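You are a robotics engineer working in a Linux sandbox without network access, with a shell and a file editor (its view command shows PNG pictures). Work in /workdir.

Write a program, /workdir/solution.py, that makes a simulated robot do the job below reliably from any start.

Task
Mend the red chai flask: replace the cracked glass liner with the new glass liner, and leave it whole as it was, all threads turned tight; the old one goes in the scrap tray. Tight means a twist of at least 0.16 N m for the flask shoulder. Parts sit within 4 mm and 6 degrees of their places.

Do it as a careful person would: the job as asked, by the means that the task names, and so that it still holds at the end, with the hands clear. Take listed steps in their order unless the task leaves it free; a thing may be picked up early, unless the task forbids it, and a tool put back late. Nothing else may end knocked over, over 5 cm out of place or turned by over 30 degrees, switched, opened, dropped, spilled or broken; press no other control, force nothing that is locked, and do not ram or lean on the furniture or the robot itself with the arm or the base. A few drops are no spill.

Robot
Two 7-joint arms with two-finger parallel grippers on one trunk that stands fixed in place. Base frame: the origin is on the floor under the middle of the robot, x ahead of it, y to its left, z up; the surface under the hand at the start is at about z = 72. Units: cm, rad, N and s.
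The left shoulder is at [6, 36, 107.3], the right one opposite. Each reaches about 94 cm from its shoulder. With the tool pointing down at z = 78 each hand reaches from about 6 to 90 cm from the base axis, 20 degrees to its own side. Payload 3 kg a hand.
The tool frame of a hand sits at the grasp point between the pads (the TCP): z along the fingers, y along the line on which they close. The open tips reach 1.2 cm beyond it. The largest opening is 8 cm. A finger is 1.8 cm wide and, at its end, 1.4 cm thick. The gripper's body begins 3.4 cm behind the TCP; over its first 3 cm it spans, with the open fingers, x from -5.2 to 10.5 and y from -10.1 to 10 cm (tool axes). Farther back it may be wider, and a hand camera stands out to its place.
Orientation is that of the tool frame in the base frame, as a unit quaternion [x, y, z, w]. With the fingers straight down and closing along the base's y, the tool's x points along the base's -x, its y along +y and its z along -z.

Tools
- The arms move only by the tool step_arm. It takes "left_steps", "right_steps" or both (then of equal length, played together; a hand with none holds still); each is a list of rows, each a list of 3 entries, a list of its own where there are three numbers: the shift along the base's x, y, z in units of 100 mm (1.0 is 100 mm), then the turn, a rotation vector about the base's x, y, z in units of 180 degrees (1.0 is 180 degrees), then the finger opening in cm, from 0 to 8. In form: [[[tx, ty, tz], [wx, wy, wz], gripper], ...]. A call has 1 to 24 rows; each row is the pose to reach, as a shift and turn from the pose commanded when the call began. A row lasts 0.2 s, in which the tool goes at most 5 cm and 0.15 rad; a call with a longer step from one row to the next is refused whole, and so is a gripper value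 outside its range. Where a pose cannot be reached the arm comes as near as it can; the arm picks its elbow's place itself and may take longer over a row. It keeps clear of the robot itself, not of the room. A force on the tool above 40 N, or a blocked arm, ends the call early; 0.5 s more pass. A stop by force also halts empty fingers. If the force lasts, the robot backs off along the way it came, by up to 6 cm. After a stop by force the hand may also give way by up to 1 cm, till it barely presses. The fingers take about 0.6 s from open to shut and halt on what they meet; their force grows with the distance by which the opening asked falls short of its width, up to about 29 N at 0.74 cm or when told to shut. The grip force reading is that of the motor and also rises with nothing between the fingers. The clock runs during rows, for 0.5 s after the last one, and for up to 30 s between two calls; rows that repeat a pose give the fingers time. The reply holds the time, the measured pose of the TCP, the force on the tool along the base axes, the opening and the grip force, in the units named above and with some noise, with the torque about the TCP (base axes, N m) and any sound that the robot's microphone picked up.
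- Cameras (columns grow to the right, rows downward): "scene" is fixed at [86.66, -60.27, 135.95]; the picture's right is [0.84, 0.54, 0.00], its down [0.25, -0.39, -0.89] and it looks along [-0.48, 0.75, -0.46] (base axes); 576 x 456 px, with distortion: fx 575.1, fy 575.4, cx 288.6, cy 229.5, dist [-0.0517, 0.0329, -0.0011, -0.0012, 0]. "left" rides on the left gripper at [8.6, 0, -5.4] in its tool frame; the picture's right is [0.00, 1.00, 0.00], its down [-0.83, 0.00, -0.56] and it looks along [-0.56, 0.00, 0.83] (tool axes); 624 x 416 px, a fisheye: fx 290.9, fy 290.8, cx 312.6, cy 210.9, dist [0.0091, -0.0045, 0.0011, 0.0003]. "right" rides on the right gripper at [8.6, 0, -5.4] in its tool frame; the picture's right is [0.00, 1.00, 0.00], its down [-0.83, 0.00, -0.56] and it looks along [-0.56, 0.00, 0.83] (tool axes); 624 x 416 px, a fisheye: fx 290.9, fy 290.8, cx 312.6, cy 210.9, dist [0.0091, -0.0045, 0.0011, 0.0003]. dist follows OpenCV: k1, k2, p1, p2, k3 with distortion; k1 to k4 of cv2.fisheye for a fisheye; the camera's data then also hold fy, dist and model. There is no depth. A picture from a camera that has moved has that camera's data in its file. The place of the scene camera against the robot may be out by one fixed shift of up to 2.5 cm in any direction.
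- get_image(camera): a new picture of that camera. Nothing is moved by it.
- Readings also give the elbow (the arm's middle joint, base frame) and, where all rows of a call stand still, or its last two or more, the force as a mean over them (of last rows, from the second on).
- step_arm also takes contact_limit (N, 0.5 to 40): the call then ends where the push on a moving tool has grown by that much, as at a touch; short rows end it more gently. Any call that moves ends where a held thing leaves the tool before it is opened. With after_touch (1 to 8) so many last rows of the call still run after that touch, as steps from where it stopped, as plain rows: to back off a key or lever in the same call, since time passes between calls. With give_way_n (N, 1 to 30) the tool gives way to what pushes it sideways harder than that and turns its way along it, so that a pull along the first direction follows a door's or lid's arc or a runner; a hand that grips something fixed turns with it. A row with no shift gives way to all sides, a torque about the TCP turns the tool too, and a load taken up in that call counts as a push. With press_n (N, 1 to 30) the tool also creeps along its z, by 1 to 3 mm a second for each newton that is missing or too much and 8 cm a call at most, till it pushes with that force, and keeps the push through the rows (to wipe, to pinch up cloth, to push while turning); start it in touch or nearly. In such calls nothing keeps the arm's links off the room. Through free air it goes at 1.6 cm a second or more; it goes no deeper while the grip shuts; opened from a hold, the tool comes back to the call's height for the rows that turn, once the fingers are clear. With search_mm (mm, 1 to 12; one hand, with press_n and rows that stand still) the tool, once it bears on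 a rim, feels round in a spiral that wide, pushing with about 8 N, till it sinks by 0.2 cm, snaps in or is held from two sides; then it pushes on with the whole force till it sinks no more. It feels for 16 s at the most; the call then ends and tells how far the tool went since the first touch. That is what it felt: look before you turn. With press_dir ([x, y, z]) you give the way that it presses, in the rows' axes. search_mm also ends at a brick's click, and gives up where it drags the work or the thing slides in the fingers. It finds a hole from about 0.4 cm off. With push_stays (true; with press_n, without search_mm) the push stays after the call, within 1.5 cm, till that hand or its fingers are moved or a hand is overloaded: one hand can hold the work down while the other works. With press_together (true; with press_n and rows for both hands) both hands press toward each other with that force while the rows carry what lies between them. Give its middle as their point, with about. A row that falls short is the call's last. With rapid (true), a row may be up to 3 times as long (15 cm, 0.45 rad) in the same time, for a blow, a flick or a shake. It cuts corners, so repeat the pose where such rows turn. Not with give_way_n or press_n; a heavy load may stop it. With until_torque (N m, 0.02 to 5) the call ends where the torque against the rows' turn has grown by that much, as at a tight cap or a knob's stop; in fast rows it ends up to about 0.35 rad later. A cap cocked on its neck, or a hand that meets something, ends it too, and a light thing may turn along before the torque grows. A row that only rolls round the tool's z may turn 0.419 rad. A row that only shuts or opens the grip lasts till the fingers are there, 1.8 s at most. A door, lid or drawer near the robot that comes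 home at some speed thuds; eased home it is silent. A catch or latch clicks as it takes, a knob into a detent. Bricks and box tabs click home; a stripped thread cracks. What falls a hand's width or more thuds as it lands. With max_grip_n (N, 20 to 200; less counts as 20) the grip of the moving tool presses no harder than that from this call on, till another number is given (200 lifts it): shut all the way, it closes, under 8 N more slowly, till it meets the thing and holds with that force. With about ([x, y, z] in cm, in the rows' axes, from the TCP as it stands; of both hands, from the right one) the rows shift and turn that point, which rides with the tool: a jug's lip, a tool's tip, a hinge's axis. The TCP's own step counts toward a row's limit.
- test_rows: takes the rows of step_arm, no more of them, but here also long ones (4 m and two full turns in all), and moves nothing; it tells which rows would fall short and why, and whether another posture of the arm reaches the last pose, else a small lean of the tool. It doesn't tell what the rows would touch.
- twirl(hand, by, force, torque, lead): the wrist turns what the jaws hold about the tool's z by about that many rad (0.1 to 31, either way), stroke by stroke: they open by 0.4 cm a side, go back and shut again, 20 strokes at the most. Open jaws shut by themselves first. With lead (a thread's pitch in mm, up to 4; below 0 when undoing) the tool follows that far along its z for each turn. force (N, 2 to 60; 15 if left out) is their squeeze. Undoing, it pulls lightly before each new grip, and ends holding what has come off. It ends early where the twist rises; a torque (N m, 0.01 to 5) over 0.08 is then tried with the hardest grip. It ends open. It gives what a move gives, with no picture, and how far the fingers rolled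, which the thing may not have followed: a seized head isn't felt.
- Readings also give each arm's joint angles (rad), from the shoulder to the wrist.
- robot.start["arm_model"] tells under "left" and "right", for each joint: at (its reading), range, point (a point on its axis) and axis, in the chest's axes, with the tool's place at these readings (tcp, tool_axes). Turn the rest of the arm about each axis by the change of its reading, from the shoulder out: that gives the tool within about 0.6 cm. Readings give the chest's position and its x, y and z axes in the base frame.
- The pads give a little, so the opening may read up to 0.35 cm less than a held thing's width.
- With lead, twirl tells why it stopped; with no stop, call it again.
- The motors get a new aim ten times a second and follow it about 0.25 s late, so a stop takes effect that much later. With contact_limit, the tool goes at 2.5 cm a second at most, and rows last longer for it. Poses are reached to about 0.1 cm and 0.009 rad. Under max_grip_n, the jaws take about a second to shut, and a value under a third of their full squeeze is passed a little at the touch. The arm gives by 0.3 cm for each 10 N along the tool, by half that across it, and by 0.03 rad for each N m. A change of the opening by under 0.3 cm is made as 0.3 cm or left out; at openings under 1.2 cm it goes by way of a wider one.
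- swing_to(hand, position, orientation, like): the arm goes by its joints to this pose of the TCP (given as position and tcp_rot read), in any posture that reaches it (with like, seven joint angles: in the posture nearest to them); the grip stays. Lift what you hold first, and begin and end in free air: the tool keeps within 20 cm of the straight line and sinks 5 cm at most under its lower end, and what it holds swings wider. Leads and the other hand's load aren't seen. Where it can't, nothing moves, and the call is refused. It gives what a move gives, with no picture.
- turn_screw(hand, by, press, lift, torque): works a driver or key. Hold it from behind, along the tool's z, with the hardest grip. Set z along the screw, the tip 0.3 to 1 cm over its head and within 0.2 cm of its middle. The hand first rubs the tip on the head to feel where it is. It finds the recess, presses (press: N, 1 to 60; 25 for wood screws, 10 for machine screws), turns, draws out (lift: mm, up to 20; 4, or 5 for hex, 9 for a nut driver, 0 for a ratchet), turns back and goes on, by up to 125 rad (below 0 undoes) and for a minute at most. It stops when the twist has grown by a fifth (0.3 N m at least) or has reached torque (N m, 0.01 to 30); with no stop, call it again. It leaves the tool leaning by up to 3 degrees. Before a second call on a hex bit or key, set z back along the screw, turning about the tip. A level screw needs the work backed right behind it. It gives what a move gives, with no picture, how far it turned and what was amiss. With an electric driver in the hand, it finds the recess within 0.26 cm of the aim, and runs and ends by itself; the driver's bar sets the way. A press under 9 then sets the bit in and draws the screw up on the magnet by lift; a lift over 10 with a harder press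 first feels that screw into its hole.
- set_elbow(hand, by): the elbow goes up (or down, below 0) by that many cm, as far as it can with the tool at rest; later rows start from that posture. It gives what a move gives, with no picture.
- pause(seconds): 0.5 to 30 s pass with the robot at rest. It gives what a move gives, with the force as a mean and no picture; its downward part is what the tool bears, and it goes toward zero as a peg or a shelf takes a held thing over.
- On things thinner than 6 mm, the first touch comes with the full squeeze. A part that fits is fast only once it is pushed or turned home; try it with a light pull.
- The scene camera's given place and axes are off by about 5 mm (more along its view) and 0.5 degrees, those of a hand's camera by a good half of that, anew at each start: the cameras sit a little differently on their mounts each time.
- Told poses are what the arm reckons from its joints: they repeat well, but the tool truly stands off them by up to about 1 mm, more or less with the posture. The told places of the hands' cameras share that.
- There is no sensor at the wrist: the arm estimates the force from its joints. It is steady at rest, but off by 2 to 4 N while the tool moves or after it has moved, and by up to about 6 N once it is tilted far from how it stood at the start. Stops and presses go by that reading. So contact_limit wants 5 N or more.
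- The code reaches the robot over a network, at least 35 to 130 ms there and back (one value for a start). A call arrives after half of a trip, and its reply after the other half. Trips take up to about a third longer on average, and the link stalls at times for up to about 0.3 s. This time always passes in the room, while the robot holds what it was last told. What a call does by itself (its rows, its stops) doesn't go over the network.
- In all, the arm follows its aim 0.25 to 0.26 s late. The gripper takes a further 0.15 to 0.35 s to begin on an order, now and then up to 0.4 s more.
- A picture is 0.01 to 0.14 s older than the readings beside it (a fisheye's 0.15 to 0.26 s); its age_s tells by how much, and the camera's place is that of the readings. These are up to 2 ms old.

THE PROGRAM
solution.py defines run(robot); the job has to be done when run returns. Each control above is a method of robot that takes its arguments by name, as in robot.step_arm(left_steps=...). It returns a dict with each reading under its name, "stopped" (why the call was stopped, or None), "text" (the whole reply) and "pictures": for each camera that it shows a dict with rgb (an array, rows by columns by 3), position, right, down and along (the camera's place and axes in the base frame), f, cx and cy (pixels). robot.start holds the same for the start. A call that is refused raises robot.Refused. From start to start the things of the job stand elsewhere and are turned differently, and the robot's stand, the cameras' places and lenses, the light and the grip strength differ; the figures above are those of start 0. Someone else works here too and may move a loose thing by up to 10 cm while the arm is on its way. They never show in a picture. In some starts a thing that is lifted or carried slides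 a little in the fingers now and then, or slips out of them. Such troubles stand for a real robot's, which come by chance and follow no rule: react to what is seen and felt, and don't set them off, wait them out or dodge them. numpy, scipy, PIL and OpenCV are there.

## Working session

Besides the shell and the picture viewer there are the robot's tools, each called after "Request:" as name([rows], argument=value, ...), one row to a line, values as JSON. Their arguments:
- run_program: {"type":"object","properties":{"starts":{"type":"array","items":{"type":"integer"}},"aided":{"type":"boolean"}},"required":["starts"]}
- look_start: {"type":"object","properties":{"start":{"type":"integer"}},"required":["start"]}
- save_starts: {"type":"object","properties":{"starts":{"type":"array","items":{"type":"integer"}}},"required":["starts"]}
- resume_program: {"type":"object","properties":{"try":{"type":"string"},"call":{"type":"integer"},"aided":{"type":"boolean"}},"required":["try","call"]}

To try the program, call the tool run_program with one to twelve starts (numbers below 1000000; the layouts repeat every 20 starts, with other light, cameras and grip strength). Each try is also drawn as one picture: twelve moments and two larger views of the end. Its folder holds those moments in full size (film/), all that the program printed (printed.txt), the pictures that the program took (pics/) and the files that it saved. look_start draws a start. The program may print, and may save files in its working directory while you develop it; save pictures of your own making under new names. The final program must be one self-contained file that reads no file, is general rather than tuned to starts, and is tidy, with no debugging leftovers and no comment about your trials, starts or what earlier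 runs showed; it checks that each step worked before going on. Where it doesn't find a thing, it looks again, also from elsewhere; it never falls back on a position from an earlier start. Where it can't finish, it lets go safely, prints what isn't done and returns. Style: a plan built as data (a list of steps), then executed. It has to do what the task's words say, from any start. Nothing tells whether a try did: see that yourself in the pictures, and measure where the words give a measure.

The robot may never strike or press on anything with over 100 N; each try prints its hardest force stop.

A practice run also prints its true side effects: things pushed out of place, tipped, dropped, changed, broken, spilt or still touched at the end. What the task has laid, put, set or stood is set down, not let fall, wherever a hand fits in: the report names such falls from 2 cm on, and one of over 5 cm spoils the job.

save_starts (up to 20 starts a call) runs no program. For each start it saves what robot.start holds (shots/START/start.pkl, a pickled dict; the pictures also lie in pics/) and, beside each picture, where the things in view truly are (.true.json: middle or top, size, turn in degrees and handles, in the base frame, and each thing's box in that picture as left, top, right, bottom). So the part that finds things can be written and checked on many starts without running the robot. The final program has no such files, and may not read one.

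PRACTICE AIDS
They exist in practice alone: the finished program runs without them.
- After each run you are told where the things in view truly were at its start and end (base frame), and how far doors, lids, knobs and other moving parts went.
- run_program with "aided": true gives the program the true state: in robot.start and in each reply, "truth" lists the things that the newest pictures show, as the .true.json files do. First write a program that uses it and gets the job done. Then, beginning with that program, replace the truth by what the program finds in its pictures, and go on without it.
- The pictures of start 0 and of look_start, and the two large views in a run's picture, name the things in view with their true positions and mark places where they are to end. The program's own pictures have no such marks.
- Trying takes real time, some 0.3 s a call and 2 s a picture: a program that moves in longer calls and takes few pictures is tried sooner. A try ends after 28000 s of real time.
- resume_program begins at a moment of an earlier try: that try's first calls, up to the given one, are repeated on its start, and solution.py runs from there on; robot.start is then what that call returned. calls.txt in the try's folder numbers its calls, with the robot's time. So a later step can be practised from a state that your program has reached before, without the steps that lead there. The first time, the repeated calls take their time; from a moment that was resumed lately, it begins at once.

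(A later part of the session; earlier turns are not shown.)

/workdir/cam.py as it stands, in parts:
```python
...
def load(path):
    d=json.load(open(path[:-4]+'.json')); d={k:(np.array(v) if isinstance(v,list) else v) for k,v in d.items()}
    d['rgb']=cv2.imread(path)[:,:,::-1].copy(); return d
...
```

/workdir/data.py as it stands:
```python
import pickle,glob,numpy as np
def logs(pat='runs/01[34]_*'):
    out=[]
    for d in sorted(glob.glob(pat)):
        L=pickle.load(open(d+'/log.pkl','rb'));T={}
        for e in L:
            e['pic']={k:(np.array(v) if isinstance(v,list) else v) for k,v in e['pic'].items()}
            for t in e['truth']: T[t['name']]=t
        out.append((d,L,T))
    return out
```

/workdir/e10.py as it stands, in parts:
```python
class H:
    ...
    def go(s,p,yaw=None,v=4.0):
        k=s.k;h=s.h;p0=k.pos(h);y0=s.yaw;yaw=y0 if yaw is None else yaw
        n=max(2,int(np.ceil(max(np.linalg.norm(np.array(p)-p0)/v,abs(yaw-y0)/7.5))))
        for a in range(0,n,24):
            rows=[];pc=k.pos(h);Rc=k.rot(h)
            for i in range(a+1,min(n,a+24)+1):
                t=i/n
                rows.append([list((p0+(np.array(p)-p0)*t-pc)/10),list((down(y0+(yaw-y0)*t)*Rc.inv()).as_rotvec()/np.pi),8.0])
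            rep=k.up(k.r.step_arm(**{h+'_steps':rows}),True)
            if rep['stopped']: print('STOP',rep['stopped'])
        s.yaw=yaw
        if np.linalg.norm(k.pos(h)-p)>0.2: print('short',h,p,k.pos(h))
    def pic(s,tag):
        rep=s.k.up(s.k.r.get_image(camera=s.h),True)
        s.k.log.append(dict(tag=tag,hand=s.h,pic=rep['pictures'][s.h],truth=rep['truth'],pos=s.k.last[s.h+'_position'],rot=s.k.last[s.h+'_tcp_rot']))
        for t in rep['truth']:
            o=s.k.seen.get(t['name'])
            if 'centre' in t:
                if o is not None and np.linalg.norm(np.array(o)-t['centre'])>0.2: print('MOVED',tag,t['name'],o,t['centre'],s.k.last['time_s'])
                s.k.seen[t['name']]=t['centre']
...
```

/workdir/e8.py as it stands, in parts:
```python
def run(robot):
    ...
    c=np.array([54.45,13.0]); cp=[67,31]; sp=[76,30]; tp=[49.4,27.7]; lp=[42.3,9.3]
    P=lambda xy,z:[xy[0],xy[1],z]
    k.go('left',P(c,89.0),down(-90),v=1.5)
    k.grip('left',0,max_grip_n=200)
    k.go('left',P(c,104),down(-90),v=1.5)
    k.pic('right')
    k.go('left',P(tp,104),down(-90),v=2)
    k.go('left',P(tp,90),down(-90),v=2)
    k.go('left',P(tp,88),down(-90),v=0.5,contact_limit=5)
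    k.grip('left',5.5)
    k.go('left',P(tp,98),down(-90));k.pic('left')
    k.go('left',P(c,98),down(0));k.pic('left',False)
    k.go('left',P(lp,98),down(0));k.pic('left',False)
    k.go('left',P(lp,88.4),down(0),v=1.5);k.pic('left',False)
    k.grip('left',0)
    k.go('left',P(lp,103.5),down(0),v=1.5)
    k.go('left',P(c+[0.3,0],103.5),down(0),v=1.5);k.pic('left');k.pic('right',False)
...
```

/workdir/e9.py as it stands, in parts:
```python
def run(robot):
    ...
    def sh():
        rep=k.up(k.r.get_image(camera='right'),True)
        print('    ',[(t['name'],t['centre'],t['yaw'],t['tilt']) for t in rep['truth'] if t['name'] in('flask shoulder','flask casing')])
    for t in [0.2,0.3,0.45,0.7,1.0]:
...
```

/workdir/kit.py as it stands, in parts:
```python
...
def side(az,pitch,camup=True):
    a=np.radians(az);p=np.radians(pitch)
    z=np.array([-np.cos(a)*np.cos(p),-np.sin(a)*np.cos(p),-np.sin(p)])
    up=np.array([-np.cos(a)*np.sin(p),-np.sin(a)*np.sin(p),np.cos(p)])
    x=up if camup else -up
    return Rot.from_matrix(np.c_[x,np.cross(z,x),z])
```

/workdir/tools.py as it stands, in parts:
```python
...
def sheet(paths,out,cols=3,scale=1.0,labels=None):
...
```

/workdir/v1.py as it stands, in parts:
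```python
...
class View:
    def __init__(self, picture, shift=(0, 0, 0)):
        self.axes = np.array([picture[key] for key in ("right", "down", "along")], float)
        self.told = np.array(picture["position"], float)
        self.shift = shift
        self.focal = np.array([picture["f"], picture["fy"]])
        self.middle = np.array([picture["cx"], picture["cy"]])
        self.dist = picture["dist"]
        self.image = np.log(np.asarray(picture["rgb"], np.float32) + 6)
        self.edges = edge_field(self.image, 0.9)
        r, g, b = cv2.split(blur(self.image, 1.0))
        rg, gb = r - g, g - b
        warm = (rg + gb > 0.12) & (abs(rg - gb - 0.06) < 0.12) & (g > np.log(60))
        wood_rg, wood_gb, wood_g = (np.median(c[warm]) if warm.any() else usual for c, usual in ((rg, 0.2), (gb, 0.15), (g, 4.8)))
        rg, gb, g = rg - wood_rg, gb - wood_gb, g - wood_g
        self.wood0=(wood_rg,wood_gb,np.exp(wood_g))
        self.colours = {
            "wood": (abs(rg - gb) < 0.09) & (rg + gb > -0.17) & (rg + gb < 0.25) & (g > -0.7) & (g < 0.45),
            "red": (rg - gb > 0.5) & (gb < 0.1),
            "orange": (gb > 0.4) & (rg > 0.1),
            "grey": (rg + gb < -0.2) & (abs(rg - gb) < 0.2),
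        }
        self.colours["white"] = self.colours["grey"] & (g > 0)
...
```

View /workdir/tmp/a.png

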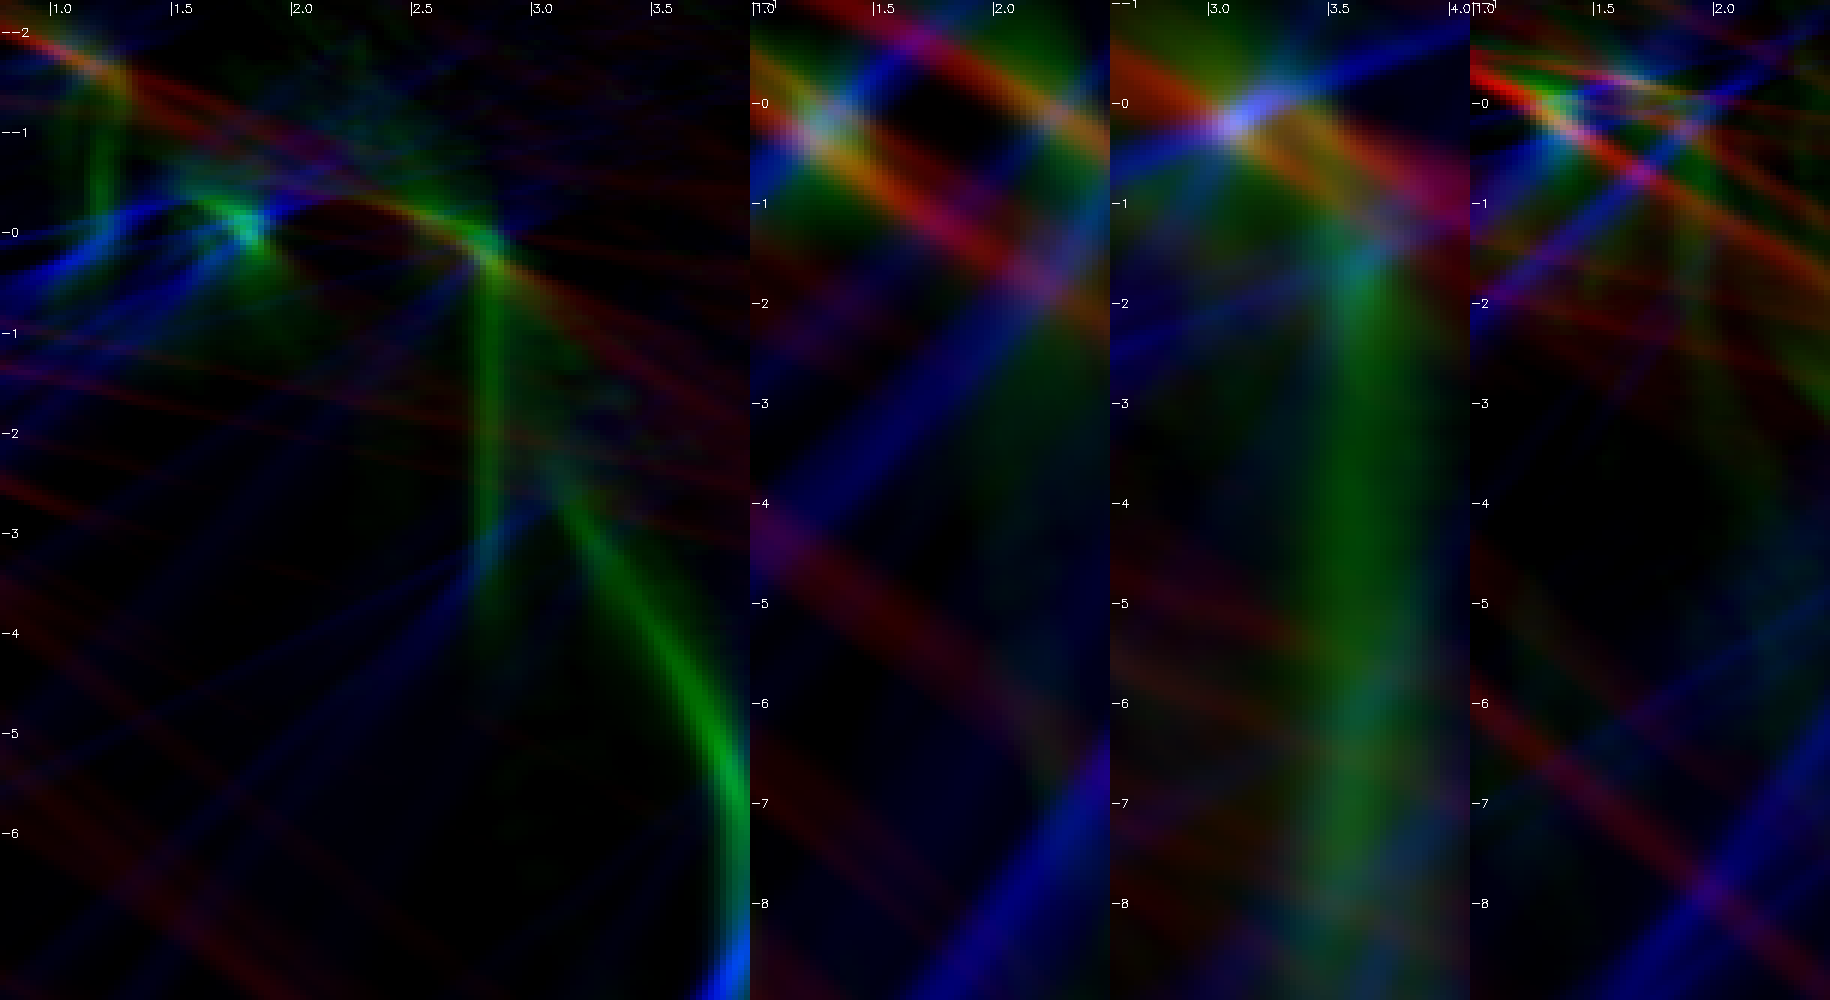

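```bash
cd /workdir && rm -rf src && cat > main.py <<'EOF'
"""Mend the chai flask: swap its cracked glass liner for the new one and close it up again.

The right hand steadies the flask by its handle and carries the new liner; the left hand does the rest.
Every part is round, so each is found as a set of circles in the pictures of the hand cameras.
Units are cm, degrees and N. A pose is (x, y, z, yaw, pitch); a part's place is the middle of its top rim.
"""
from dataclasses import dataclass

import cv2
import numpy as np
from scipy.spatial.transform import Rotation

TABLE = 72.0
OPEN = 8.0
LOOK_HEIGHT = 8.3           # of the grasp point over a part that is being measured
TRAVEL_Z = 98.5             # empty fingers pass over everything at this height
TRAY_SIZE = np.array([20.0, 11.0])
TRAY_RIM, TRAY_FLOOR = 3.5, 0.4
HANDLE_REACH, HANDLE_HEIGHT, HANDLE_WIDTH = 6.8, 7.3, 1.15
HOLD_PITCH = 10.0
THREAD_PITCH_MM, THREAD_LENGTH = 4, 0.8
TIGHT_TORQUE = 0.28


@dataclass(frozen=True)
class Part:
    name: str
    height: float           # from its foot to its top rim
    radius: float
    seat: float             # height of its top rim over the table in the whole flask
    rims: tuple             # circular edges: radius, depth under the top, visible arc (0 faces the camera)
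    tints: tuple            # colour, inner and outer radius, depth under the top
    grip_depth: float = 0.0
    grip_width: float = 0.0
    squeeze_to: float = 0.0
    knob: float = 0.0       # what stands above the top rim


LINER_RIMS = ((1.35, 0.02, 0, 360), (1.9, 0.05, 0, 360))
CASING = Part("casing", 14.0, 3.6, 14.0,
              ((3.12, 0.0, -100, 100), (3.42, 0.0, 0, 360)), (("red", 3.1, 3.4, 0.0),))
CUP = Part("cup", 5.9, 3.1, 22.7,
           ((2.84, 0.0, 0, 360), (3.12, 0.38, -120, 120), (3.12, 6.0, -50, 50)), (("red", 0.0, 1.0, 5.2),),
           grip_depth=2.4, grip_width=6.2)
SHOULDER = Part("shoulder", 7.4, 3.7, 20.0,
                ((1.8, 0.0, -110, 110), (2.8, 0.15, 0, 360), (1.25, -1.65, 70, 290)),
                (("red", 0.0, 0.9, -1.2), ("grey", 2.0, 2.6, 0.0)),
                grip_depth=1.1, grip_width=5.5, knob=1.9)
RING = Part("seal ring", 1.3, 2.2, 18.2,
            ((1.27, 0.0, 0, 360), (2.22, 0.0, 0, 360), (2.22, 1.3, -60, 60)), (("orange", 1.4, 2.1, 0.0),),
            grip_depth=0.1, grip_width=4.3, squeeze_to=4.05)
OLD_LINER = Part("cracked liner", 17.2, 2.9, 17.8, LINER_RIMS, (("dark", 0.0, 1.2, 0.0),),
                 grip_depth=0.8, grip_width=3.6)
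NEW_LINER = Part("new liner", 17.2, 2.9, 17.8, LINER_RIMS, (("grey", 0.0, 1.8, 0.0),),
                 grip_depth=0.8, grip_width=3.6)


class Failure(Exception):
    """A step cannot be finished."""


class Dropped(Failure):
    """The held part has left the fingers."""


def heading(angle):
    return np.array([np.cos(np.radians(angle)), np.sin(np.radians(angle))])


def turned(offsets, angle):
    """Level offsets, turned about the vertical."""
    return offsets[..., :1] * heading(angle) + offsets[..., 1:2] * heading(angle + 90)


def apart(a, b):
    return np.hypot(a[..., 0] - b[0], a[..., 1] - b[1])


def grid(low, high, step, z=0.0):
    x, y = np.meshgrid(np.arange(low[0], high[0] + 1e-6, step), np.arange(low[1], high[1] + 1e-6, step))
    return np.dstack([x, y, np.full_like(x, z)])


# ---------------------------------------------------------------- pictures

def blur(image, sigma):
    return cv2.GaussianBlur(np.asarray(image, np.float32), (0, 0), sigma)


def grow(image, cells):
    return cv2.dilate(image, cv2.getStructuringElement(cv2.MORPH_ELLIPSE, (2 * int(cells) + 1,) * 2))


def correlate(image, kernel):
    return cv2.filter2D(np.ascontiguousarray(image), -1, kernel.astype(np.float32), borderType=cv2.BORDER_CONSTANT)


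def edge_field(image, sigma):
    """Cosine and sine of twice the edge normal, about 1 long on an edge whatever its contrast."""
    smooth = blur(image, sigma)
    gx, gy = (cv2.Sobel(smooth, cv2.CV_32F, dx, 1 - dx, scale=1 / 8) for dx in (1, 0))
    xx, yy, xy = (gx * gx).sum(-1), (gy * gy).sum(-1), (gx * gy).sum(-1)
    return np.dstack([xx - yy, 2 * xy]) / (2 * blur(xx + yy, 3 * sigma) + 2 * (0.03 / sigma) ** 2)[..., None]


def colour_masks(image):
    """Colour classes, judged against the wood of the table so that light and colour cast drop out."""
    red, green, blue = cv2.split(blur(image, 1.0))
    layers = np.dstack([red - green - (green - blue), red - blue, green])
    woody = (layers[..., 1] > 0.12) & (abs(layers[..., 0] - 0.06) < 0.12) & (green > np.log(60))
    wood = np.median(layers[woody], axis=0) if woody.any() else np.array([0.05, 0.35, 4.8], np.float32)
    hue, warmth, light = cv2.split(layers - wood)
    grey = (warmth < -0.2) & (abs(hue) < 0.2)
    return {
        "wood": (abs(hue) < 0.09) & (warmth > -0.17) & (warmth < 0.25) & (light > -0.7) & (light < 0.45),
        "brown": (hue > -0.09) & (hue < 0.6) & (warmth > -0.17) & (warmth < 0.7) & (light > -0.8),
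        "red": (hue > 0.5) & (warmth - hue < 0.2),
        "orange": (warmth - hue > 0.8) & (warmth + hue > 0.2),
        "grey": grey,
        "white": grey & (light > 0),
        "dark": light < -0.7,
    }


class View:
    """A picture of a hand camera, with the camera's place corrected by its hand's calibration."""

    def __init__(self, picture, hand):
        self.hand = hand
        self.axes = np.array([picture[key] for key in ("right", "down", "along")], float)
        self.told_place = np.array(picture["position"], float)
        self.focal = np.array([picture["f"], picture["fy"]])
        self.middle = np.array([picture["cx"], picture["cy"]])
        self.bend = [*picture["dist"][::-1], 1]
        self.image = np.log(np.asarray(picture["rgb"], np.float32) + 6)
        self.edges = edge_field(self.image, 0.9)
        self.colours = colour_masks(self.image)

    @property
    def eye(self):
        return self.told_place + self.hand.camera_shift @ self.axes

    def pixels(self, points):
        p = (points - self.eye) @ self.axes.T
        r = np.hypot(p[..., 0], p[..., 1]) + 1e-9
        angle = np.arctan2(r, p[..., 2])
        scale = angle * np.polyval(self.bend, angle * angle) / r
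        return p[..., :2] * scale[..., None] * self.focal + self.middle

    def read(self, layer, points):
        """The values of a picture layer where a two-dimensional array of points appears."""
        uv = self.pixels(points).astype(np.float32)
        return cv2.remap(np.asarray(layer, np.float32), uv[..., 0], uv[..., 1], cv2.INTER_LINEAR)

    def shows(self, colour, points):
        return self.read(self.colours[colour], points)


def rim_support(view, part, poses):
    """How well the part's rims lie on edges, for rows of x, y, z and the lean toward x and y."""
    axis = np.column_stack([poses[:, 3:], np.ones(len(poses))])
    axis /= np.linalg.norm(axis, axis=1, keepdims=True)
    toward = view.eye - poses[:, :3]
    toward -= axis * (toward * axis).sum(1, keepdims=True)
    toward /= np.linalg.norm(toward, axis=1, keepdims=True)
    radius, depth, angle = np.array([(r, d, a) for r, d, first, last in part.rims
                                     for a in np.radians(np.arange(first + 3, last, 6))]).T[..., None]
    outward = np.cos(angle) * toward[:, None] + np.sin(angle) * np.cross(axis, toward)[:, None]
    points = poses[:, None, :3] - depth * axis[:, None] + radius * outward
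    du, dv = np.moveaxis(view.pixels(points + 0.05 * np.cross(axis[:, None], outward)) - view.pixels(points), -1, 0)
    edges = view.read(view.edges, points)
    return ((edges[..., 0] * (dv * dv - du * du) - edges[..., 1] * 2 * du * dv) / (du * du + dv * dv + 1e-12)).mean(1)


def fit(view, part, start, spread):
    """The pose near `start` that the rims support best, and that support. Rows of `spread` span the search."""
    rng = np.random.default_rng(0)
    pose, spread = np.pad(start, (0, 5 - len(start))), np.array(spread, float)
    for count in (1500,) + (240,) * 9:
        trials = pose + rng.standard_normal((count, len(spread))) @ spread
        trials[0] = pose
        best = trials[np.argsort(-rim_support(view, part, trials))[:20]]
        pose = best[0] if count > 240 else best[:8].mean(0)
        spread = (best - pose) / 4
    return pose, rim_support(view, part, pose[None])[0]


LEVEL = np.eye(5)[:2] * 0.15
ANY_HEIGHT = np.eye(5)[:3] * 0.25


def likeness(view, part, plane):
    """For each point of a level 1 mm grid, how much the picture looks like the part's top being there."""
    offsets = grid((-4, -4), (4, 4), 0.1)
    distance, double = apart(offsets, (0, 0)), 2 * np.arctan2(offsets[..., 1], offsets[..., 0])
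    band = sum(np.exp(-((distance - r) / 0.06) ** 2) for r, depth, _, _ in part.rims if abs(depth) < 0.2)
    edges = edge_field(view.read(view.image, plane), 1.0)
    score = (correlate(edges[..., 0], band * np.cos(double)) + correlate(edges[..., 1], band * np.sin(double))) / band.sum()
    for colour, inner, outer, depth in part.tints:
        patch = (distance >= inner) & (distance <= outer)
        score *= np.clip(correlate(view.shows(colour, plane - [0, 0, depth]), patch / patch.sum()) / 0.6, 0, 1)
    return score


def locate(view, part, near, reach):
    """The place of the upright part within `reach` of `near` and at its height, or None."""
    plane = grid(near - reach - 4, near + reach + 4, 0.1, near[2])
    score = likeness(view, part, plane) * (apart(plane, near) < reach)
    if score.max() < 0.15:
        return None
    pose, support = fit(view, part, plane.reshape(-1, 3)[score.argmax()], LEVEL)
    return pose[:3] if support > 0.35 else None


def spot_in_views(views, part, near, reach):
    """The rough place on which several views agree, or None."""
    plane = grid(near - reach, near + reach, 0.1, near[2])
    score = blur(sum(grow(np.maximum(likeness(view, part, plane), 0), 4) for view in views), 3)
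    return plane.reshape(-1, 3)[score.argmax()] if score.max() > 0.1 * len(views) + 0.2 else None


def find_flask(views):
    """The rough place of the cup, as the top of a red column with a white collar, or None."""
    stripes = (("red", 3), ("red", 7), ("red", 11), ("white", 14.5), ("red", 19), ("red", 21.5))
    score = blur(np.mean([view.shows(colour, CELLS + [0, 0, z]) for view in views for colour, z in stripes], 0), 2)
    return CELLS.reshape(-1, 3)[score.argmax()] + [0, 0, CUP.seat] if score.max() > 0.35 else None


def find_handle(views, axis):
    """The direction in which the red handle stands off the flask's axis, or None."""
    outline = np.array([(4.8, 11.0), (5.6, 11.0), (6.4, 10.6), (7.0, 9.5), (7.0, 8.0), (7.0, 6.5), (7.0, 5.0)])
    angles = np.arange(-180.0, 180.0)

    def red(outward, sideways):
        level = np.array([turned(np.column_stack([outline[:, 0] + outward, [sideways] * len(outline)]), a) for a in angles])
        points = np.dstack([level + axis[:2], np.tile(TABLE + outline[:, 1], (len(angles), 1))])
        return np.mean([view.shows("red", points).mean(1) for view in views], axis=0)

    score = red(0, 0) + red(0, 0.3) + red(0, -0.3) - red(0, 1.3) - red(0, -1.3) - red(3.2, 0)
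    score = sum(np.roll(score, k) for k in range(-2, 3)) / 15
    return angles[score.argmax()] if score.max() > 0.15 else None


def find_tray(views, near, reach):
    """The middle and the heading of the grey tray, by the outline of its rim, or None."""
    plane = grid(near - reach - 12, near + reach + 12, 0.2, TABLE + TRAY_RIM)
    edges = np.mean([blur(edge_field(view.read(view.image, plane), 1.0), 1.0) for view in views], axis=0)
    wood = np.mean([view.shows("wood", plane) for view in views], axis=0)
    grey = np.mean([view.shows("grey", plane) for view in views], axis=0)
    offsets = grid((-13, -13), (13, 13), 0.2)
    best, found = 0.1, None
    for angle in range(-90, 90, 3):
        beyond = abs(turned(offsets, -angle)) - TRAY_SIZE / 2
        out = beyond.max(-1)
        rim = (abs(out + 0.1) < 0.25) * np.where(beyond[..., 0] > beyond[..., 1], 1, -1)
        along = heading(2 * angle)
        score = correlate(edges[..., 0] * float(along[0]) + edges[..., 1] * float(along[1]), rim / abs(rim).sum())
        inside, around = (out < -0.4) & (out > -2.5), (out > 0.4) & (out < 1.6)
        score = score.clip(0) * correlate(grey, inside / inside.sum()) * np.sqrt(correlate(wood, around / around.sum()).clip(0))
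        score *= apart(plane, near) < reach
        if score.max() > best:
            best, found = score.max(), (plane.reshape(-1, 3)[score.argmax()], angle)
    return found, best


# ---------------------------------------------------------------- the table

CELL = 0.5
CELLS = grid((10, -70), (105, 60), CELL, TABLE)


def at_cells(layer, points):
    index = np.rint((points[..., :2] - CELLS[0, 0, :2]) / CELL).astype(int)
    return layer[index[..., 1].clip(0, len(layer) - 1), index[..., 0].clip(0, layer.shape[1] - 1)]


def box_cells(middle, angle, size):
    return (abs(turned(CELLS[..., :2] - middle[:2], -angle)) < np.array(size) / 2).all(-1)


def map_table(views, movable):
    """The bare wood and the clutter on the table; the cells under the `movable` things count as bare."""
    def votes(colour, height):
        return sum(view.shows(colour, CELLS + [0, 0, height]) for view in views)

    bare = ((votes("wood", 0) > 2.5) | movable).astype(np.uint8)
    outlines, _ = cv2.findContours(cv2.morphologyEx(bare, cv2.MORPH_OPEN, np.ones((5, 5))),
                                   cv2.RETR_EXTERNAL, cv2.CHAIN_APPROX_SIMPLE)
    top = cv2.fillConvexPoly(np.zeros_like(bare), cv2.convexHull(max(outlines, key=cv2.contourArea)), 1)
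    inland = cv2.distanceTransform(top, cv2.DIST_L2, 5) * CELL
    clutter = ((votes("brown", 0) < 2.5) & (inland > 2)) | ((votes("brown", 6) < 1.5) & (inland > 6))
    return (bare & top) > 0, clutter & ~movable


def hand_outline(hand, places, yaws, load):
    """The underside of the hand and its load at these places: pairs of points and height over the grasp point."""
    def patch(low, high):
        return grid(low, high, 1.0).reshape(-1, 3)[:, :2]

    def disc(radius):
        points = patch((-radius, -radius), (radius, radius))
        return np.vstack([points[apart(points, (0, 0)) < radius], [radius * heading(a) for a in range(0, 360, 20)]])

    def placed(offsets):
        return places[:, None] + np.einsum("nk,kim->mni", offsets, [heading(yaws), heading(yaws + 90)])

    back = hand.shoulder - places
    wrists = places + 9 * back / np.linalg.norm(back, axis=1, keepdims=True)
    outline = [(placed(patch((-10.5, -10), (5.5, 10))), 3.4), (placed(patch((-1, -6.5), (1, 6.5))), -1.2),
               (wrists[:, None] + disc(6), 14.0)]
    return outline + [(places[:, None] + disc(load.radius), load.grip_depth - load.height)] * (load is not None) if load else outline


def lowest_pass(heights, outline, gap):
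    """The lowest height of the grasp point at which the outline keeps `gap` sideways from all that stands there."""
    tops = np.where(heights > 0, heights + 1.0, -10).astype(np.float32)
    tops = grow(tops, gap / CELL)
    return TABLE + np.max([at_cells(tops, points).max(1) - level for points, level in outline], axis=0)


def elbow_room(heights, outline, z):
    """The widest gap, up to 4 cm, that the outline keeps from everything with the grasp point at height z."""
    return sum(0.5 * (lowest_pass(heights, outline, gap) <= z) for gap in np.arange(0.5, 4.1, 0.5))


# ---------------------------------------------------------------- the hands

def attitude(yaw, pitch):
    """The fingers point `pitch` below level; when they point down at yaw 0, the camera is on the robot's side."""
    out, (c, s) = heading(yaw), heading(pitch)
    x, z = np.array([*(-out * s), c]), np.array([*(-out * c), -s])
    return Rotation.from_matrix(np.column_stack([x, np.cross(z, x), z]))


class Hand:
    def __init__(self, robot, readings, side):
        self.robot, self.readings, self.side = robot, readings, side
        self.sign = 1 if side == "left" else -1
        self.shoulder = np.array([6.0, 36.0 * self.sign])
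        self.yaws = self.sign * np.arange(-180.0, 46.0, 15.0)
        self.opening = OPEN
        self.camera_shift = np.zeros(3)
        self.load = None

    @property
    def position(self):
        return np.array(self.readings[f"{self.side}_position"], float)

    @property
    def rotation(self):
        return Rotation.from_quat(self.readings[f"{self.side}_tcp_rot"])

    @property
    def width(self):
        return self.readings[f"{self.side}_gripper_width"]

    @property
    def pose(self):
        x, y, z = self.rotation.as_matrix().T
        joints = np.degrees(self.readings[f"{self.side}_joint angles"])
        wound = self.sign * (joints[6] - joints[0] - joints[2])
        yaw = wound + (np.degrees(np.arctan2(-y[0], y[1])) - wound + 180) % 360 - 180
        return np.array([*self.position, yaw, np.degrees(np.arctan2(-z[2], x[2]))])

    def call(self, control, **arguments):
        """Use a control and return why it stopped early, or an empty string."""
        reply = getattr(self.robot, control)(**arguments)
        self.readings.update(reply)
        stopped = reply["stopped"] or ""
        if self.load and "left the tool" in stopped:
            raise Dropped(f"the {self.load.name} slipped out of the fingers")
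        return stopped

    def follow(self, path, step=3.5, touch=None):
        """Go through the poses of `path`, by at most `step` a row. False if a touch of `touch` N or a block ended it."""
        path = np.vstack([self.pose, path])
        legs = np.diff(path, axis=0)
        marks = np.r_[0, np.cumsum(np.maximum(np.linalg.norm(legs[:, :3], axis=1) / step,
                                              np.linalg.norm(legs[:, 3:], axis=1) / 7.0) + 1e-6)]
        paces = np.ones(int(marks[-1]) + 2)
        paces[[0, -1]] = 0.5
        poses = np.column_stack([np.interp(np.cumsum(paces) / paces.sum() * marks[-1], marks, c) for c in path.T])
        for first in range(0, len(poses), 24):
            rows = [[list((pose[:3] - self.position) / 10),
                     list((attitude(*pose[3:]) * self.rotation.inv()).as_rotvec() / np.pi), self.opening]
                    for pose in poses[first:first + 24]]
            if self.call("step_arm", **{f"{self.side}_steps": rows}, **({"contact_limit": touch} if touch else {})):
                return False
        return True

    def move(self, pose, step=3.5, touch=None):
        return self.follow([np.r_[pose, self.pose[len(pose):]]], step, touch)

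    def move_z(self, z, step=3.5, touch=None):
        return self.move([*self.position[:2], z], step, touch)

    def travel(self, place, yaw):
        """Take the empty hand, pointing down, over everything to a place."""
        goal, start = np.array([*place, yaw, 90.0]), self.pose
        path = [goal]
        if apart(start, goal) > 2 or abs(start[3] - yaw) > 10:
            path = [np.r_[end[:2], max(end[2], TRAVEL_Z), end[3:]] for end in (start, goal)]
            if start[2] < TRAVEL_Z - 1:
                self.follow(path[:1])
        arrived = self.follow(path)
        if path[-1][2] > goal[2]:
            arrived = arrived and self.move(goal, step=2.5)
        if not arrived or np.linalg.norm(self.position - place) > 1:
            raise Failure(f"the {self.side} hand cannot get to {np.round(place, 1)}")

    def rest(self):
        self.travel([44, 36 * self.sign, 108], 0)

    def grip(self, opening):
        self.opening = opening
        self.call("step_arm", **{f"{self.side}_steps": [[[0, 0, 0], [0, 0, 0], opening]] * 2})

    def release(self):
        self.load = None
        self.grip(OPEN)

    def twirl(self, **arguments):
        load, self.load = self.load, None
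        stopped = self.call("twirl", hand=self.side, **arguments)
        self.opening = OPEN
        return stopped

    def look(self):
        return View(self.robot.get_image(camera=self.side)["pictures"][self.side], self)
EOF
cat > t7.py <<'EOF'
from data import *;from main import *;from tools import *
import time,types,sys
D=logs();ims=[]
for d,L,T in D:
    H={h:types.SimpleNamespace(camera_shift=np.zeros(3)) for h in('left','right')}
    V=[View(e['pic'],H[e['hand']]) for e in L]
    c=np.array(T['red flask cup']['centre']);c[2]=94.7;l=np.array(T['new glass liner']['centre']);l[2]=89.2;tr=np.array(T['scrap tray']['centre'])
    t=time.time()
    f=find_flask(V[:4]);s=f'{d[-2:]} flask {np.round(f-c,1)[:2]}'
    for h,ids in(('left',(4,5)),('right',(7,8))):
        A=[];b=[]
        for i in ids:
            p=locate(V[i],CUP,f,12);p,q=fit(V[i],CUP,p,ANY_HEIGHT)
            A.append(np.c_[np.eye(3)[:,:2],-V[i].axes.T]);b.append(p[:3]-[0,0,94.7])
        x=np.linalg.lstsq(np.vstack(A),np.hstack(b),rcond=None)[0];H[h].camera_shift=x[2:];s+=f' {h[0]} {np.round(x[:2]-c[:2],2)}'
    t1=time.time()
    p=spot_in_views(V[:4],NEW_LINER,np.array([55,0,89.2]),45);s+=f' liner {None if p is None else np.round(p-l,1)[:2]}'
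    t2=time.time()
    for i in(9,10):
        p=locate(V[i],NEW_LINER,l+[3,-2,0],12);s+=f' {None if p is None else np.round(p-l,2)[:2]}'
    s+=f' handle {find_handle(V[4:6],c)} {find_handle(V[5:6],c)}'
    t3=time.time()
    r,q=find_tray(V[:4],c,40);s+=f' tray {q:.2f} '+('None' if r is None else f"{np.round(r[0]-tr,1)[:2]} {r[1]-T['scrap tray']['yaw']-90}")
    t4=time.time()
    r,q=find_tray(V[5:6],tr+[2,2,0],12);s+=f' {q:.2f} '+('None' if r is None else f"{np.round(r[0]-tr,1)[:2]} {r[1]-T['scrap tray']['yaw']-90}")
    print(s,np.round([t1-t,t2-t1,t3-t2,t4-t3],1))
    mov=(apart(CELLS,c)<5.5)|(apart(CELLS,c+[0,-6,0])<3.5)|box_cells(tr,T['scrap tray']['yaw']+90,TRAY_SIZE+2.5)
    bare,cl=map_table(V[:9],mov)
    ims.append(np.dstack([mov*120,bare*200,cl*255]).astype(np.uint8)[::-1].copy())
sheet(ims,'tmp/a.png',7,1.3)
EOF
python3 t7.py
```

```text
20 flask [-1.5 -1. ] l [-0.   -0.12] r [-0.4   0.65] liner [-0.1  0.3] [-0.06  0.58] None handle -44.0 -91.0 tray 0.27 [-0.4  0.2] -2.0 0.54 [-0.6 -0.2] 1.0 [1.  1.2 0.3 2.3]
21 flask [-0.5 -2. ] l [ 0.1  -0.06] r [0.06 0.05] liner [ 0.1 -0.1] [ 0.14 -0.  ] [0.04 0.09] handle -90.0 -90.0 tray 0.32 [-0.3 -0.3] 1.0 0.32 [-0.2 -0.4] 1.0 [1.  1.2 0.3 2.3]
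22 flask [-0.5 -2. ] l [-0.03 -0.03] r [0.08 0.  ] liner [-0.1  0. ] [0.14 0.09] [-0.16  0.03] handle -43.0 -90.0 tray 0.34 [-0.2 -0.3] -1.0 0.56 [-0.4 -0.2] -1.0 [1.  1.2 0.3 2.4]
23 flask [-1.  1.] l [ 0.05 -0.21] r [0.05 0.01] liner [ 0.3 -0.1] [0.06 0.09] [0.08 0.06] handle -47.0 -90.0 tray 0.36 [-0.1 -0.2] -1.0 0.42 [ 0.2 -0.4] 2.0 [1.1 1.2 0.4 2.5]
24 flask [-0.5 -2.5] l [0.03 0.11] r [-0.05 -0.12] liner [-0.1 -0.1] [-0.06 -0.06] [-0.06 -0.04] handle -42.0 -90.0 tray 0.17 [-0.1 -0.1] 0.0 0.45 [-0.4  0. ] 0.0 [1.  1.2 0.3 2.3]
25 flask [-0.5 -2.5] l [-0.14 -0.05] r [-0.05  0.04] liner [-0.2  0. ] [-0.09  0.13] [-0.07 -0.11] handle -47.0 -92.0 tray 0.29 [-0.2 -0.1] 1.0 0.46 [ 1.2 -0.2] 1.0 [1.  1.2 0.4 2.3]
26 flask [ 0.  -2.5] l [ 0.03 -0.01] r [ 0.05 -0.05] liner [0.1 0.1] [ 0.1  -0.02] [0.11 0.04] handle -44.0 -89.0 tray 0.41 [0.1 0.2] -1.0 0.45 [-0.  0.] -1.0 [0.9 1.2 0.3 2.3]
27 flask [-1.5  1.5] l [ 0.06 -0.07] r [ 0.05 -0.04] liner [-0.1 -0.2] [-0.08  0.08] [-0.01  0.06] handle -47.0 -90.0 tray 0.24 [-0.3 -0.4] 0.0 0.67 [-0.2 -0.2] 0.0 [1.  1.2 0.3 2.4]
28 flask [-1.  -2.5] l [-0.02  0.03] r [-0.04  0.09] liner [-0.2 -0.1] [0.03 0.06] [-0.05  0.  ] handle -43.0 -90.0 tray 0.29 [ 0.  -0.3] 0.0 0.44 [-0.2 -0. ] 0.0 [1.  1.3 0.4 2.5]
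29 flask [-2.  -0.5] l [-0.06 -0.06] r [ 0.19 -0.03] liner [-0.1 -0.2] [0.33 0.01] [0.16 0.13] handle -46.0 -92.0 tray 0.31 [-0.4 -0.6] -1.0 0.33 [ 1.  -0.2] -1.0 [1.  1.3 0.4 2.3]
30 flask [ 0.  -2.5] l [ 0.   -0.07] r [ 0.15 -0.09] liner [-0.  -0.2] [ 0.16 -0.04] [ 0.11 -0.05] handle -90.0 -90.0 tray 0.41 [-0.1 -0.1] 0.0 0.56 [-0.2 -0.4] 0.0 [1.1 1.2 0.4 2.4]
31 flask [-1.  -2.5] l [0.06 0.02] r [-0.01 -0.11] liner [-0.2 -0.1] [-0.04  0.04] [-0.06 -0.01] handle -47.0 -90.0 tray 0.36 [-0.2  0. ] 0.0 0.58 [-0.2 -0.2] 0.0 [1.  1.2 0.3 2.3]
32 flask [-1. -2.] l [0.09 0.05] r [-0.09  0.04] liner [-0.   0.1] [-0.21  0.03] [-0.09 -0.  ] handle -45.0 -90.0 tray 0.31 [-0.2 -0.1] 0.0 0.60 [ 0. -0.] 0.0 [1.  1.2 0.3 2.2]
```

View /workdir/tmp/a.png

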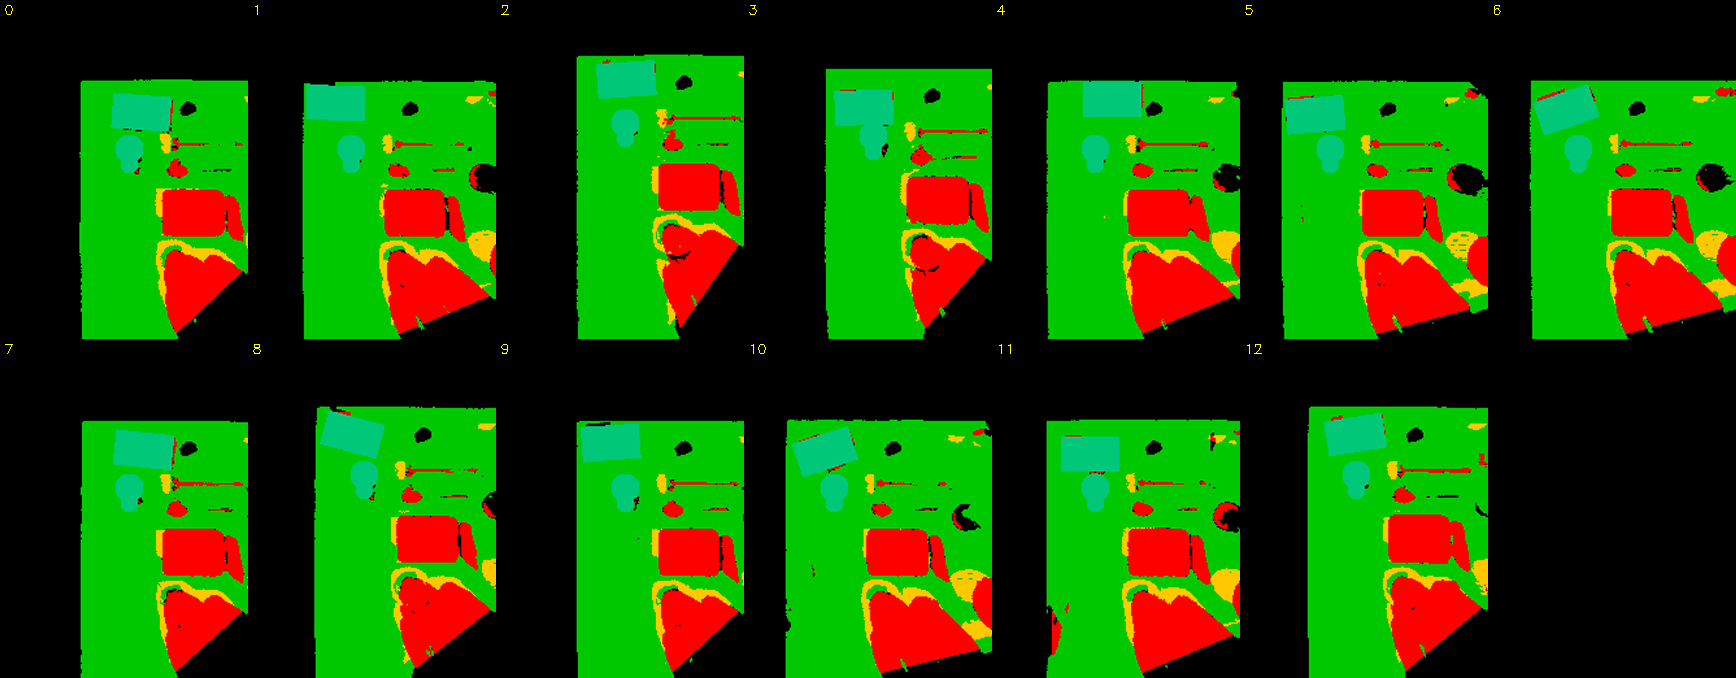

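```bash
cd /workdir && python3 - <<'EOF'
s=open('main.py').read()
a=s.index('def find_handle');b=s.index('def find_tray')
s=s[:a]+'''def find_handle(views, axis):
    """The direction in which the red handle stands off the flask's axis, or None."""
    reach, height = np.array([(4.8, 11.0), (5.6, 11.0), (6.4, 10.6), (7.0, 9.5), (7.0, 8.0), (7.0, 6.5), (7.0, 5.0)]).T
    angles = np.arange(-180.0, 180.0)
    score = np.zeros(len(angles))
    for sideways, weight in ((-1.3, -1), (-0.3, 1), (0, 1), (0.3, 1), (1.3, -1)):
        level = np.array([turned(np.column_stack([reach, np.full_like(reach, sideways)]), a) for a in angles])
        points = np.dstack([level + axis[:2], np.tile(TABLE + height, (len(angles), 1))])
        for view in views:
            eye = view.eye[:2] - axis[:2]
            beside_body = abs(level @ [eye[1], -eye[0]]) > (CASING.radius + 0.4) * apart(level, eye)
            score += weight * (view.shows("red", points) * beside_body).mean(1)
    score = sum(np.roll(score, k) for k in range(-3, 4)) / 7
    return angles[score.argmax()] if score.max() > 0.8 else None


'''+s[b:]
s=s.replace('''LEVEL = np.eye(5)[:2] * 0.15
ANY_HEIGHT = np.eye(5)[:3] * 0.25
''','''def fit_level(view, part, place):
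    pose, support = fit(view, part, place, np.eye(5)[:2] * 0.15)
    return pose[:3], support


def fit_height(view, part, place):
    """Like fit_level, but the part's size in the picture tells its height as well."""
    ray = (place - view.eye) / np.linalg.norm(place - view.eye)
    pose, support = fit(view, part, place, np.vstack([np.eye(5)[:2] * 0.12, np.r_[0.6 * ray, 0, 0]]))
    return pose[:3], support
''')
s=s.replace('''    pose, support = fit(view, part, plane.reshape(-1, 3)[score.argmax()], LEVEL)
    return pose[:3] if support > 0.35 else None''','''    place, support = fit_level(view, part, plane.reshape(-1, 3)[score.argmax()])
    return place if support > 0.3 else None''')
s=s.replace('''    return outline + [(places[:, None] + disc(load.radius), load.grip_depth - load.height)] * (load is not None) if load else outline
''','''    if load:
        outline.append((places[:, None] + disc(load.radius), load.grip_depth - load.height))
    return outline
''')
open('main.py','w').write(s)
s=open('t7.py').read()
s=s.replace('fit(V[i],CUP,p,ANY_HEIGHT)','fit_height(V[i],CUP,p)').replace("r,q=find_tray(V[:4],c,40);s+=","r,q=find_tray(V[:9],c+[0,-30,0],30);s+=f' false {q:.2f}';r,q=find_tray(V[:9],c,30);s+=")
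open('t7.py','w').write(s)
EOF
sed -i 's/best, found = 0.1, None/best, found = 0.01, None/' main.py; python3 t7.py | cut -c1-200
```

```text
20 flask [-1.5 -1. ] l [-0.   -0.12] r [0.04 0.21] liner [-0.  0.] [0.1  0.15] [-6.5  -5.78] handle -91.0 -91.0 false 0.09 tray 0.25 [-0.2 -0.2] 1.0 0.54 [-0.6 -0.2] 1.0 [1.  1.3 0.4 3.8]
21 flask [-0.5 -2. ] l [ 0.1  -0.06] r [0.06 0.05] liner [ 0.1 -0.1] [ 0.14 -0.  ] [0.04 0.09] handle -90.0 -90.0 false 0.10 tray 0.20 [-0.3 -0.3] 1.0 0.32 [-0.2 -0.4] 1.0 [1.  1.3 0.4 3.5]
22 flask [-0.5 -2. ] l [-0.03 -0.03] r [0.08 0.  ] liner [-0.1  0. ] [0.14 0.09] [-0.16  0.03] handle -90.0 -90.0 false 0.12 tray 0.29 [-0.2 -0.3] -1.0 0.56 [-0.4 -0.2] -1.0 [1.  1.2 0.3 3.6]
23 flask [-1.  1.] l [ 0.05 -0.21] r [0.05 0.01] liner [ 0.3 -0.1] [0.06 0.1 ] [0.08 0.06] handle -90.0 -90.0 false 0.09 tray 0.26 [-0.1 -0.2] -1.0 0.42 [ 0.2 -0.4] 2.0 [1.  1.2 0.3 3.5]
24 flask [-0.5 -2.5] l [0.03 0.11] r [-0.05 -0.12] liner [-0.1 -0.1] [-0.06 -0.06] [-0.06 -0.04] handle -90.0 -90.0 false 0.09 tray 0.20 [-0.3 -0.3] 0.0 0.45 [-0.4  0. ] 0.0 [1.  1.3 0.3 3.5]
25 flask [-0.5 -2.5] l [-0.07 -0.02] r [-0.05  0.04] liner [-0.2 -0.1] [-0.09  0.13] [-0.07 -0.11] handle -91.0 -91.0 false 0.09 tray 0.21 [-0.2 -0.1] 1.0 0.48 [1. 0.] 1.0 [1.  1.3 0.3 3.8]
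26 flask [ 0.  -2.5] l [ 0.03 -0.01] r [ 0.05 -0.05] liner [0.1 0.1] [ 0.1  -0.02] [0.11 0.04] handle -89.0 -89.0 false 0.10 tray 0.28 [0.1 0. ] -1.0 0.45 [-0.  0.] -1.0 [1.1 1.3 0.3 3.5]
27 flask [-1.5  1.5] l [ 0.07 -0.07] r [ 0.05 -0.04] liner [-0.1 -0.2] [-0.08  0.08] [-0.01  0.06] handle -90.0 -90.0 false 0.10 tray 0.29 [-0.1 -0.2] 0.0 0.67 [-0.2 -0.2] 0.0 [1.  1.3 0.3 3.6]
28 flask [-1.  -2.5] l [-0.02  0.03] r [-0.04  0.09] liner [-0.2 -0.1] [0.03 0.06] [-0.05 -0.  ] handle -90.0 -90.0 false 0.11 tray 0.24 [-0.  -0.1] 0.0 0.44 [-0.2 -0. ] 0.0 [1.  1.2 0.3 3.4]
29 flask [-2.  -0.5] l [-0.06 -0.06] r [ 0.19 -0.03] liner [-0.1 -0.2] [0.33 0.01] [0.16 0.13] handle -91.0 -91.0 false 0.10 tray 0.20 [-0.4 -0.4] -1.0 0.33 [ 1.  -0.2] -1.0 [0.9 1.2 0.3 3.5]
30 flask [ 0.  -2.5] l [ 0.   -0.07] r [ 0.15 -0.09] liner [-0.  -0.2] [ 0.16 -0.04] [ 0.11 -0.05] handle -90.0 -90.0 false 0.11 tray 0.30 [-0.1 -0.3] 0.0 0.56 [-0.2 -0.4] 0.0 [1.  1.2 0.3 3.3]
31 flask [-1.  -2.5] l [0.06 0.02] r [-0.01 -0.11] liner [-0.2 -0.1] [-0.04  0.04] [-0.06 -0.01] handle -89.0 -89.0 false 0.10 tray 0.28 [-0.2 -0.2] 0.0 0.58 [-0.2 -0.2] 0.0 [1.  1.3 0.3 3.6]
32 flask [-1. -2.] l [0.09 0.05] r [-0.09  0.04] liner [-0.   0.1] [-0.21  0.03] [-0.09 -0.  ] handle -90.0 -90.0 false 0.09 tray 0.28 [-0.2 -0.1] 0.0 0.60 [ 0. -0.] 0.0 [1.  1.2 0.3 3.5]
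```

```bash
cd /workdir && sed -i 's/        "white": grey \& (light > 0),/        "white": grey \& (light > 0),\n        "steel": grey \& (light < 0.4),/; s/grey = np.mean(\[view.shows("grey", plane)/grey = np.mean([view.shows("steel", plane)/' main.py && python3 t7.py | sed 's/.*false/false/' | tr '\n' ';' && cat > t8.py <<'EOF'
from data import *;from main import *;from tools import *
import types
D=logs();ims=[]
for d,L,T in D:
    H=types.SimpleNamespace(camera_shift=np.zeros(3));V=[View(e['pic'],H) for e in L]
    c=np.array(T['red flask cup']['centre']);c[2]=94.7;l=np.array(T['new glass liner']['centre']);l[2]=89.2
    A=[];b=[]
    for i in (7,8):
        p=locate(V[i],CUP,c,12);p,q=fit_height(V[i],CUP,p);A.append(np.c_[np.eye(3)[:,:2],-V[i].axes.T]);b.append(p[:3]-[0,0,94.7])
    x=np.linalg.lstsq(np.vstack(A),np.hstack(b),rcond=None)[0];H.camera_shift=x[2:]
    s=d[-2:]+str(np.round(x[2:],2))
    for i in(9,10):
        pl=grid(l-16,l+16,0.1,89.2);sc=likeness(V[i],NEW_LINER,pl);near=apart(pl,l)<1
        f=pl.reshape(-1,3)[(sc*~near).argmax()];t=pl.reshape(-1,3)[(sc*near).argmax()]
        s+=' | %.2f %.2f sup %.2f %.2f'%(sc[near].max(),sc[~near].max(),fit_level(V[i],NEW_LINER,t)[1],fit_level(V[i],NEW_LINER,f)[1])
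        if d[-2:]=='20': ims+=[np.exp(V[i].read(V[i].image,pl))[:,:,::-1].clip(0,255).astype(np.uint8),np.dstack([(sc*500).clip(0,255)]*2+[V[i].shows('grey',pl)*100]).astype(np.uint8)]
    print(s)
sheet(ims,'tmp/a.png',4,1.4)
EOF
echo; python3 t8.py
```

```text
false 0.02 tray 0.24 [-0.2 -0.2] 1.0 0.53 [-0.6 -0.2] 1.0 [1.  1.2 0.3 3.8];false 0.02 tray 0.20 [-0.3 -0.3] 1.0 0.32 [-0.2 -0.4] 1.0 [1.  1.2 0.3 3.6];false 0.02 tray 0.28 [-0.2 -0.3] -1.0 0.54 [-0.4 -0.2] -1.0 [1.  1.3 0.3 3.6];false 0.02 tray 0.25 [-0.1 -0.2] -1.0 0.42 [ 0.2 -0.4] 2.0 [1.  1.2 0.3 3.5];false 0.02 tray 0.20 [-0.3 -0.3] 0.0 0.45 [-0.4  0. ] 0.0 [0.9 1.2 0.3 3.4];false 0.03 tray 0.19 [-0.4 -0.3] 1.0 0.36 [1. 0.] 1.0 [0.9 1.2 0.3 3.5];false 0.03 tray 0.26 [0.1 0. ] -1.0 0.38 [-0.  0.] -1.0 [0.9 1.3 0.3 3.6];false 0.02 tray 0.29 [-0.1 -0.2] 0.0 0.67 [-0.2 -0.2] 0.0 [1.  1.2 0.3 3.6];false 0.02 tray 0.21 [-0.  -0.1] 0.0 0.33 [ 0.2 -0.2] 0.0 [1.  1.2 0.3 3.5];false 0.02 tray 0.18 [-0.4 -0.4] -1.0 0.27 [ 0.8 -0.2] -1.0 [0.9 1.2 0.3 3.2];false 0.03 tray 0.30 [-0.1 -0.3] 0.0 0.56 [-0.2 -0.4] 0.0 [0.9 1.2 0.3 3.3];false 0.01 tray 0.28 [-0.2 -0.2] 0.0 0.52 [-0.2 -0.4] 0.0 [1.  1.3 0.3 3.6];false 0.02 tray 0.28 [-0.2 -0.1] 0.0 0.60 [ 0. -0.] 0.0 [1.  1.3 0.3 4. ];
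20[ 0.13 -0.46  0.46] | 0.48 0.30 sup 0.56 0.33 | 0.29 0.37 sup 0.39 0.33
21[-0.08  0.09  0.39] | 0.61 0.29 sup 0.79 0.24 | 0.54 0.32 sup 0.71 0.22
22[ 0.14 -0.19 -0.33] | 0.57 0.34 sup 0.69 0.38 | 0.42 0.35 sup 0.62 0.32
23[ 0.21 -0.13  0.21] | 0.57 0.27 sup 0.75 0.21 | 0.65 0.35 sup 0.80 0.30
24[-0.34 -0.04  0.08] | 0.42 0.30 sup 0.64 0.24 | 0.38 0.31 sup 0.59 0.26
25[ 0.22 -0.07  0.24] | 0.51 0.32 sup 0.61 0.30 | 0.38 0.30 sup 0.56 0.23
26[ 0.02 -0.27  0.02] | 0.53 0.26 sup 0.64 0.29 | 0.54 0.30 sup 0.64 0.26
27[-0.08  0.16  0.25] | 0.51 0.33 sup 0.63 0.27 | 0.50 0.31 sup 0.64 0.29
28[-0.    0.3   0.06] | 0.50 0.27 sup 0.63 0.30 | 0.40 0.31 sup 0.53 0.26
29[-0.1   0.13 -0.21] | 0.54 0.31 sup 0.74 0.24 | 0.54 0.31 sup 0.70 0.26
30[-0.1   0.06 -0.46] | 0.49 0.27 sup 0.60 0.29 | 0.36 0.30 sup 0.48 0.20
31[ 0.17 -0.01 -0.22] | 0.53 0.28 sup 0.63 0.24 | 0.37 0.29 sup 0.47 0.27
32[ 0.25 -0.09  0.62] | 0.51 0.28 sup 0.59 0.27 | 0.43 0.37 sup 0.59 0.32
```

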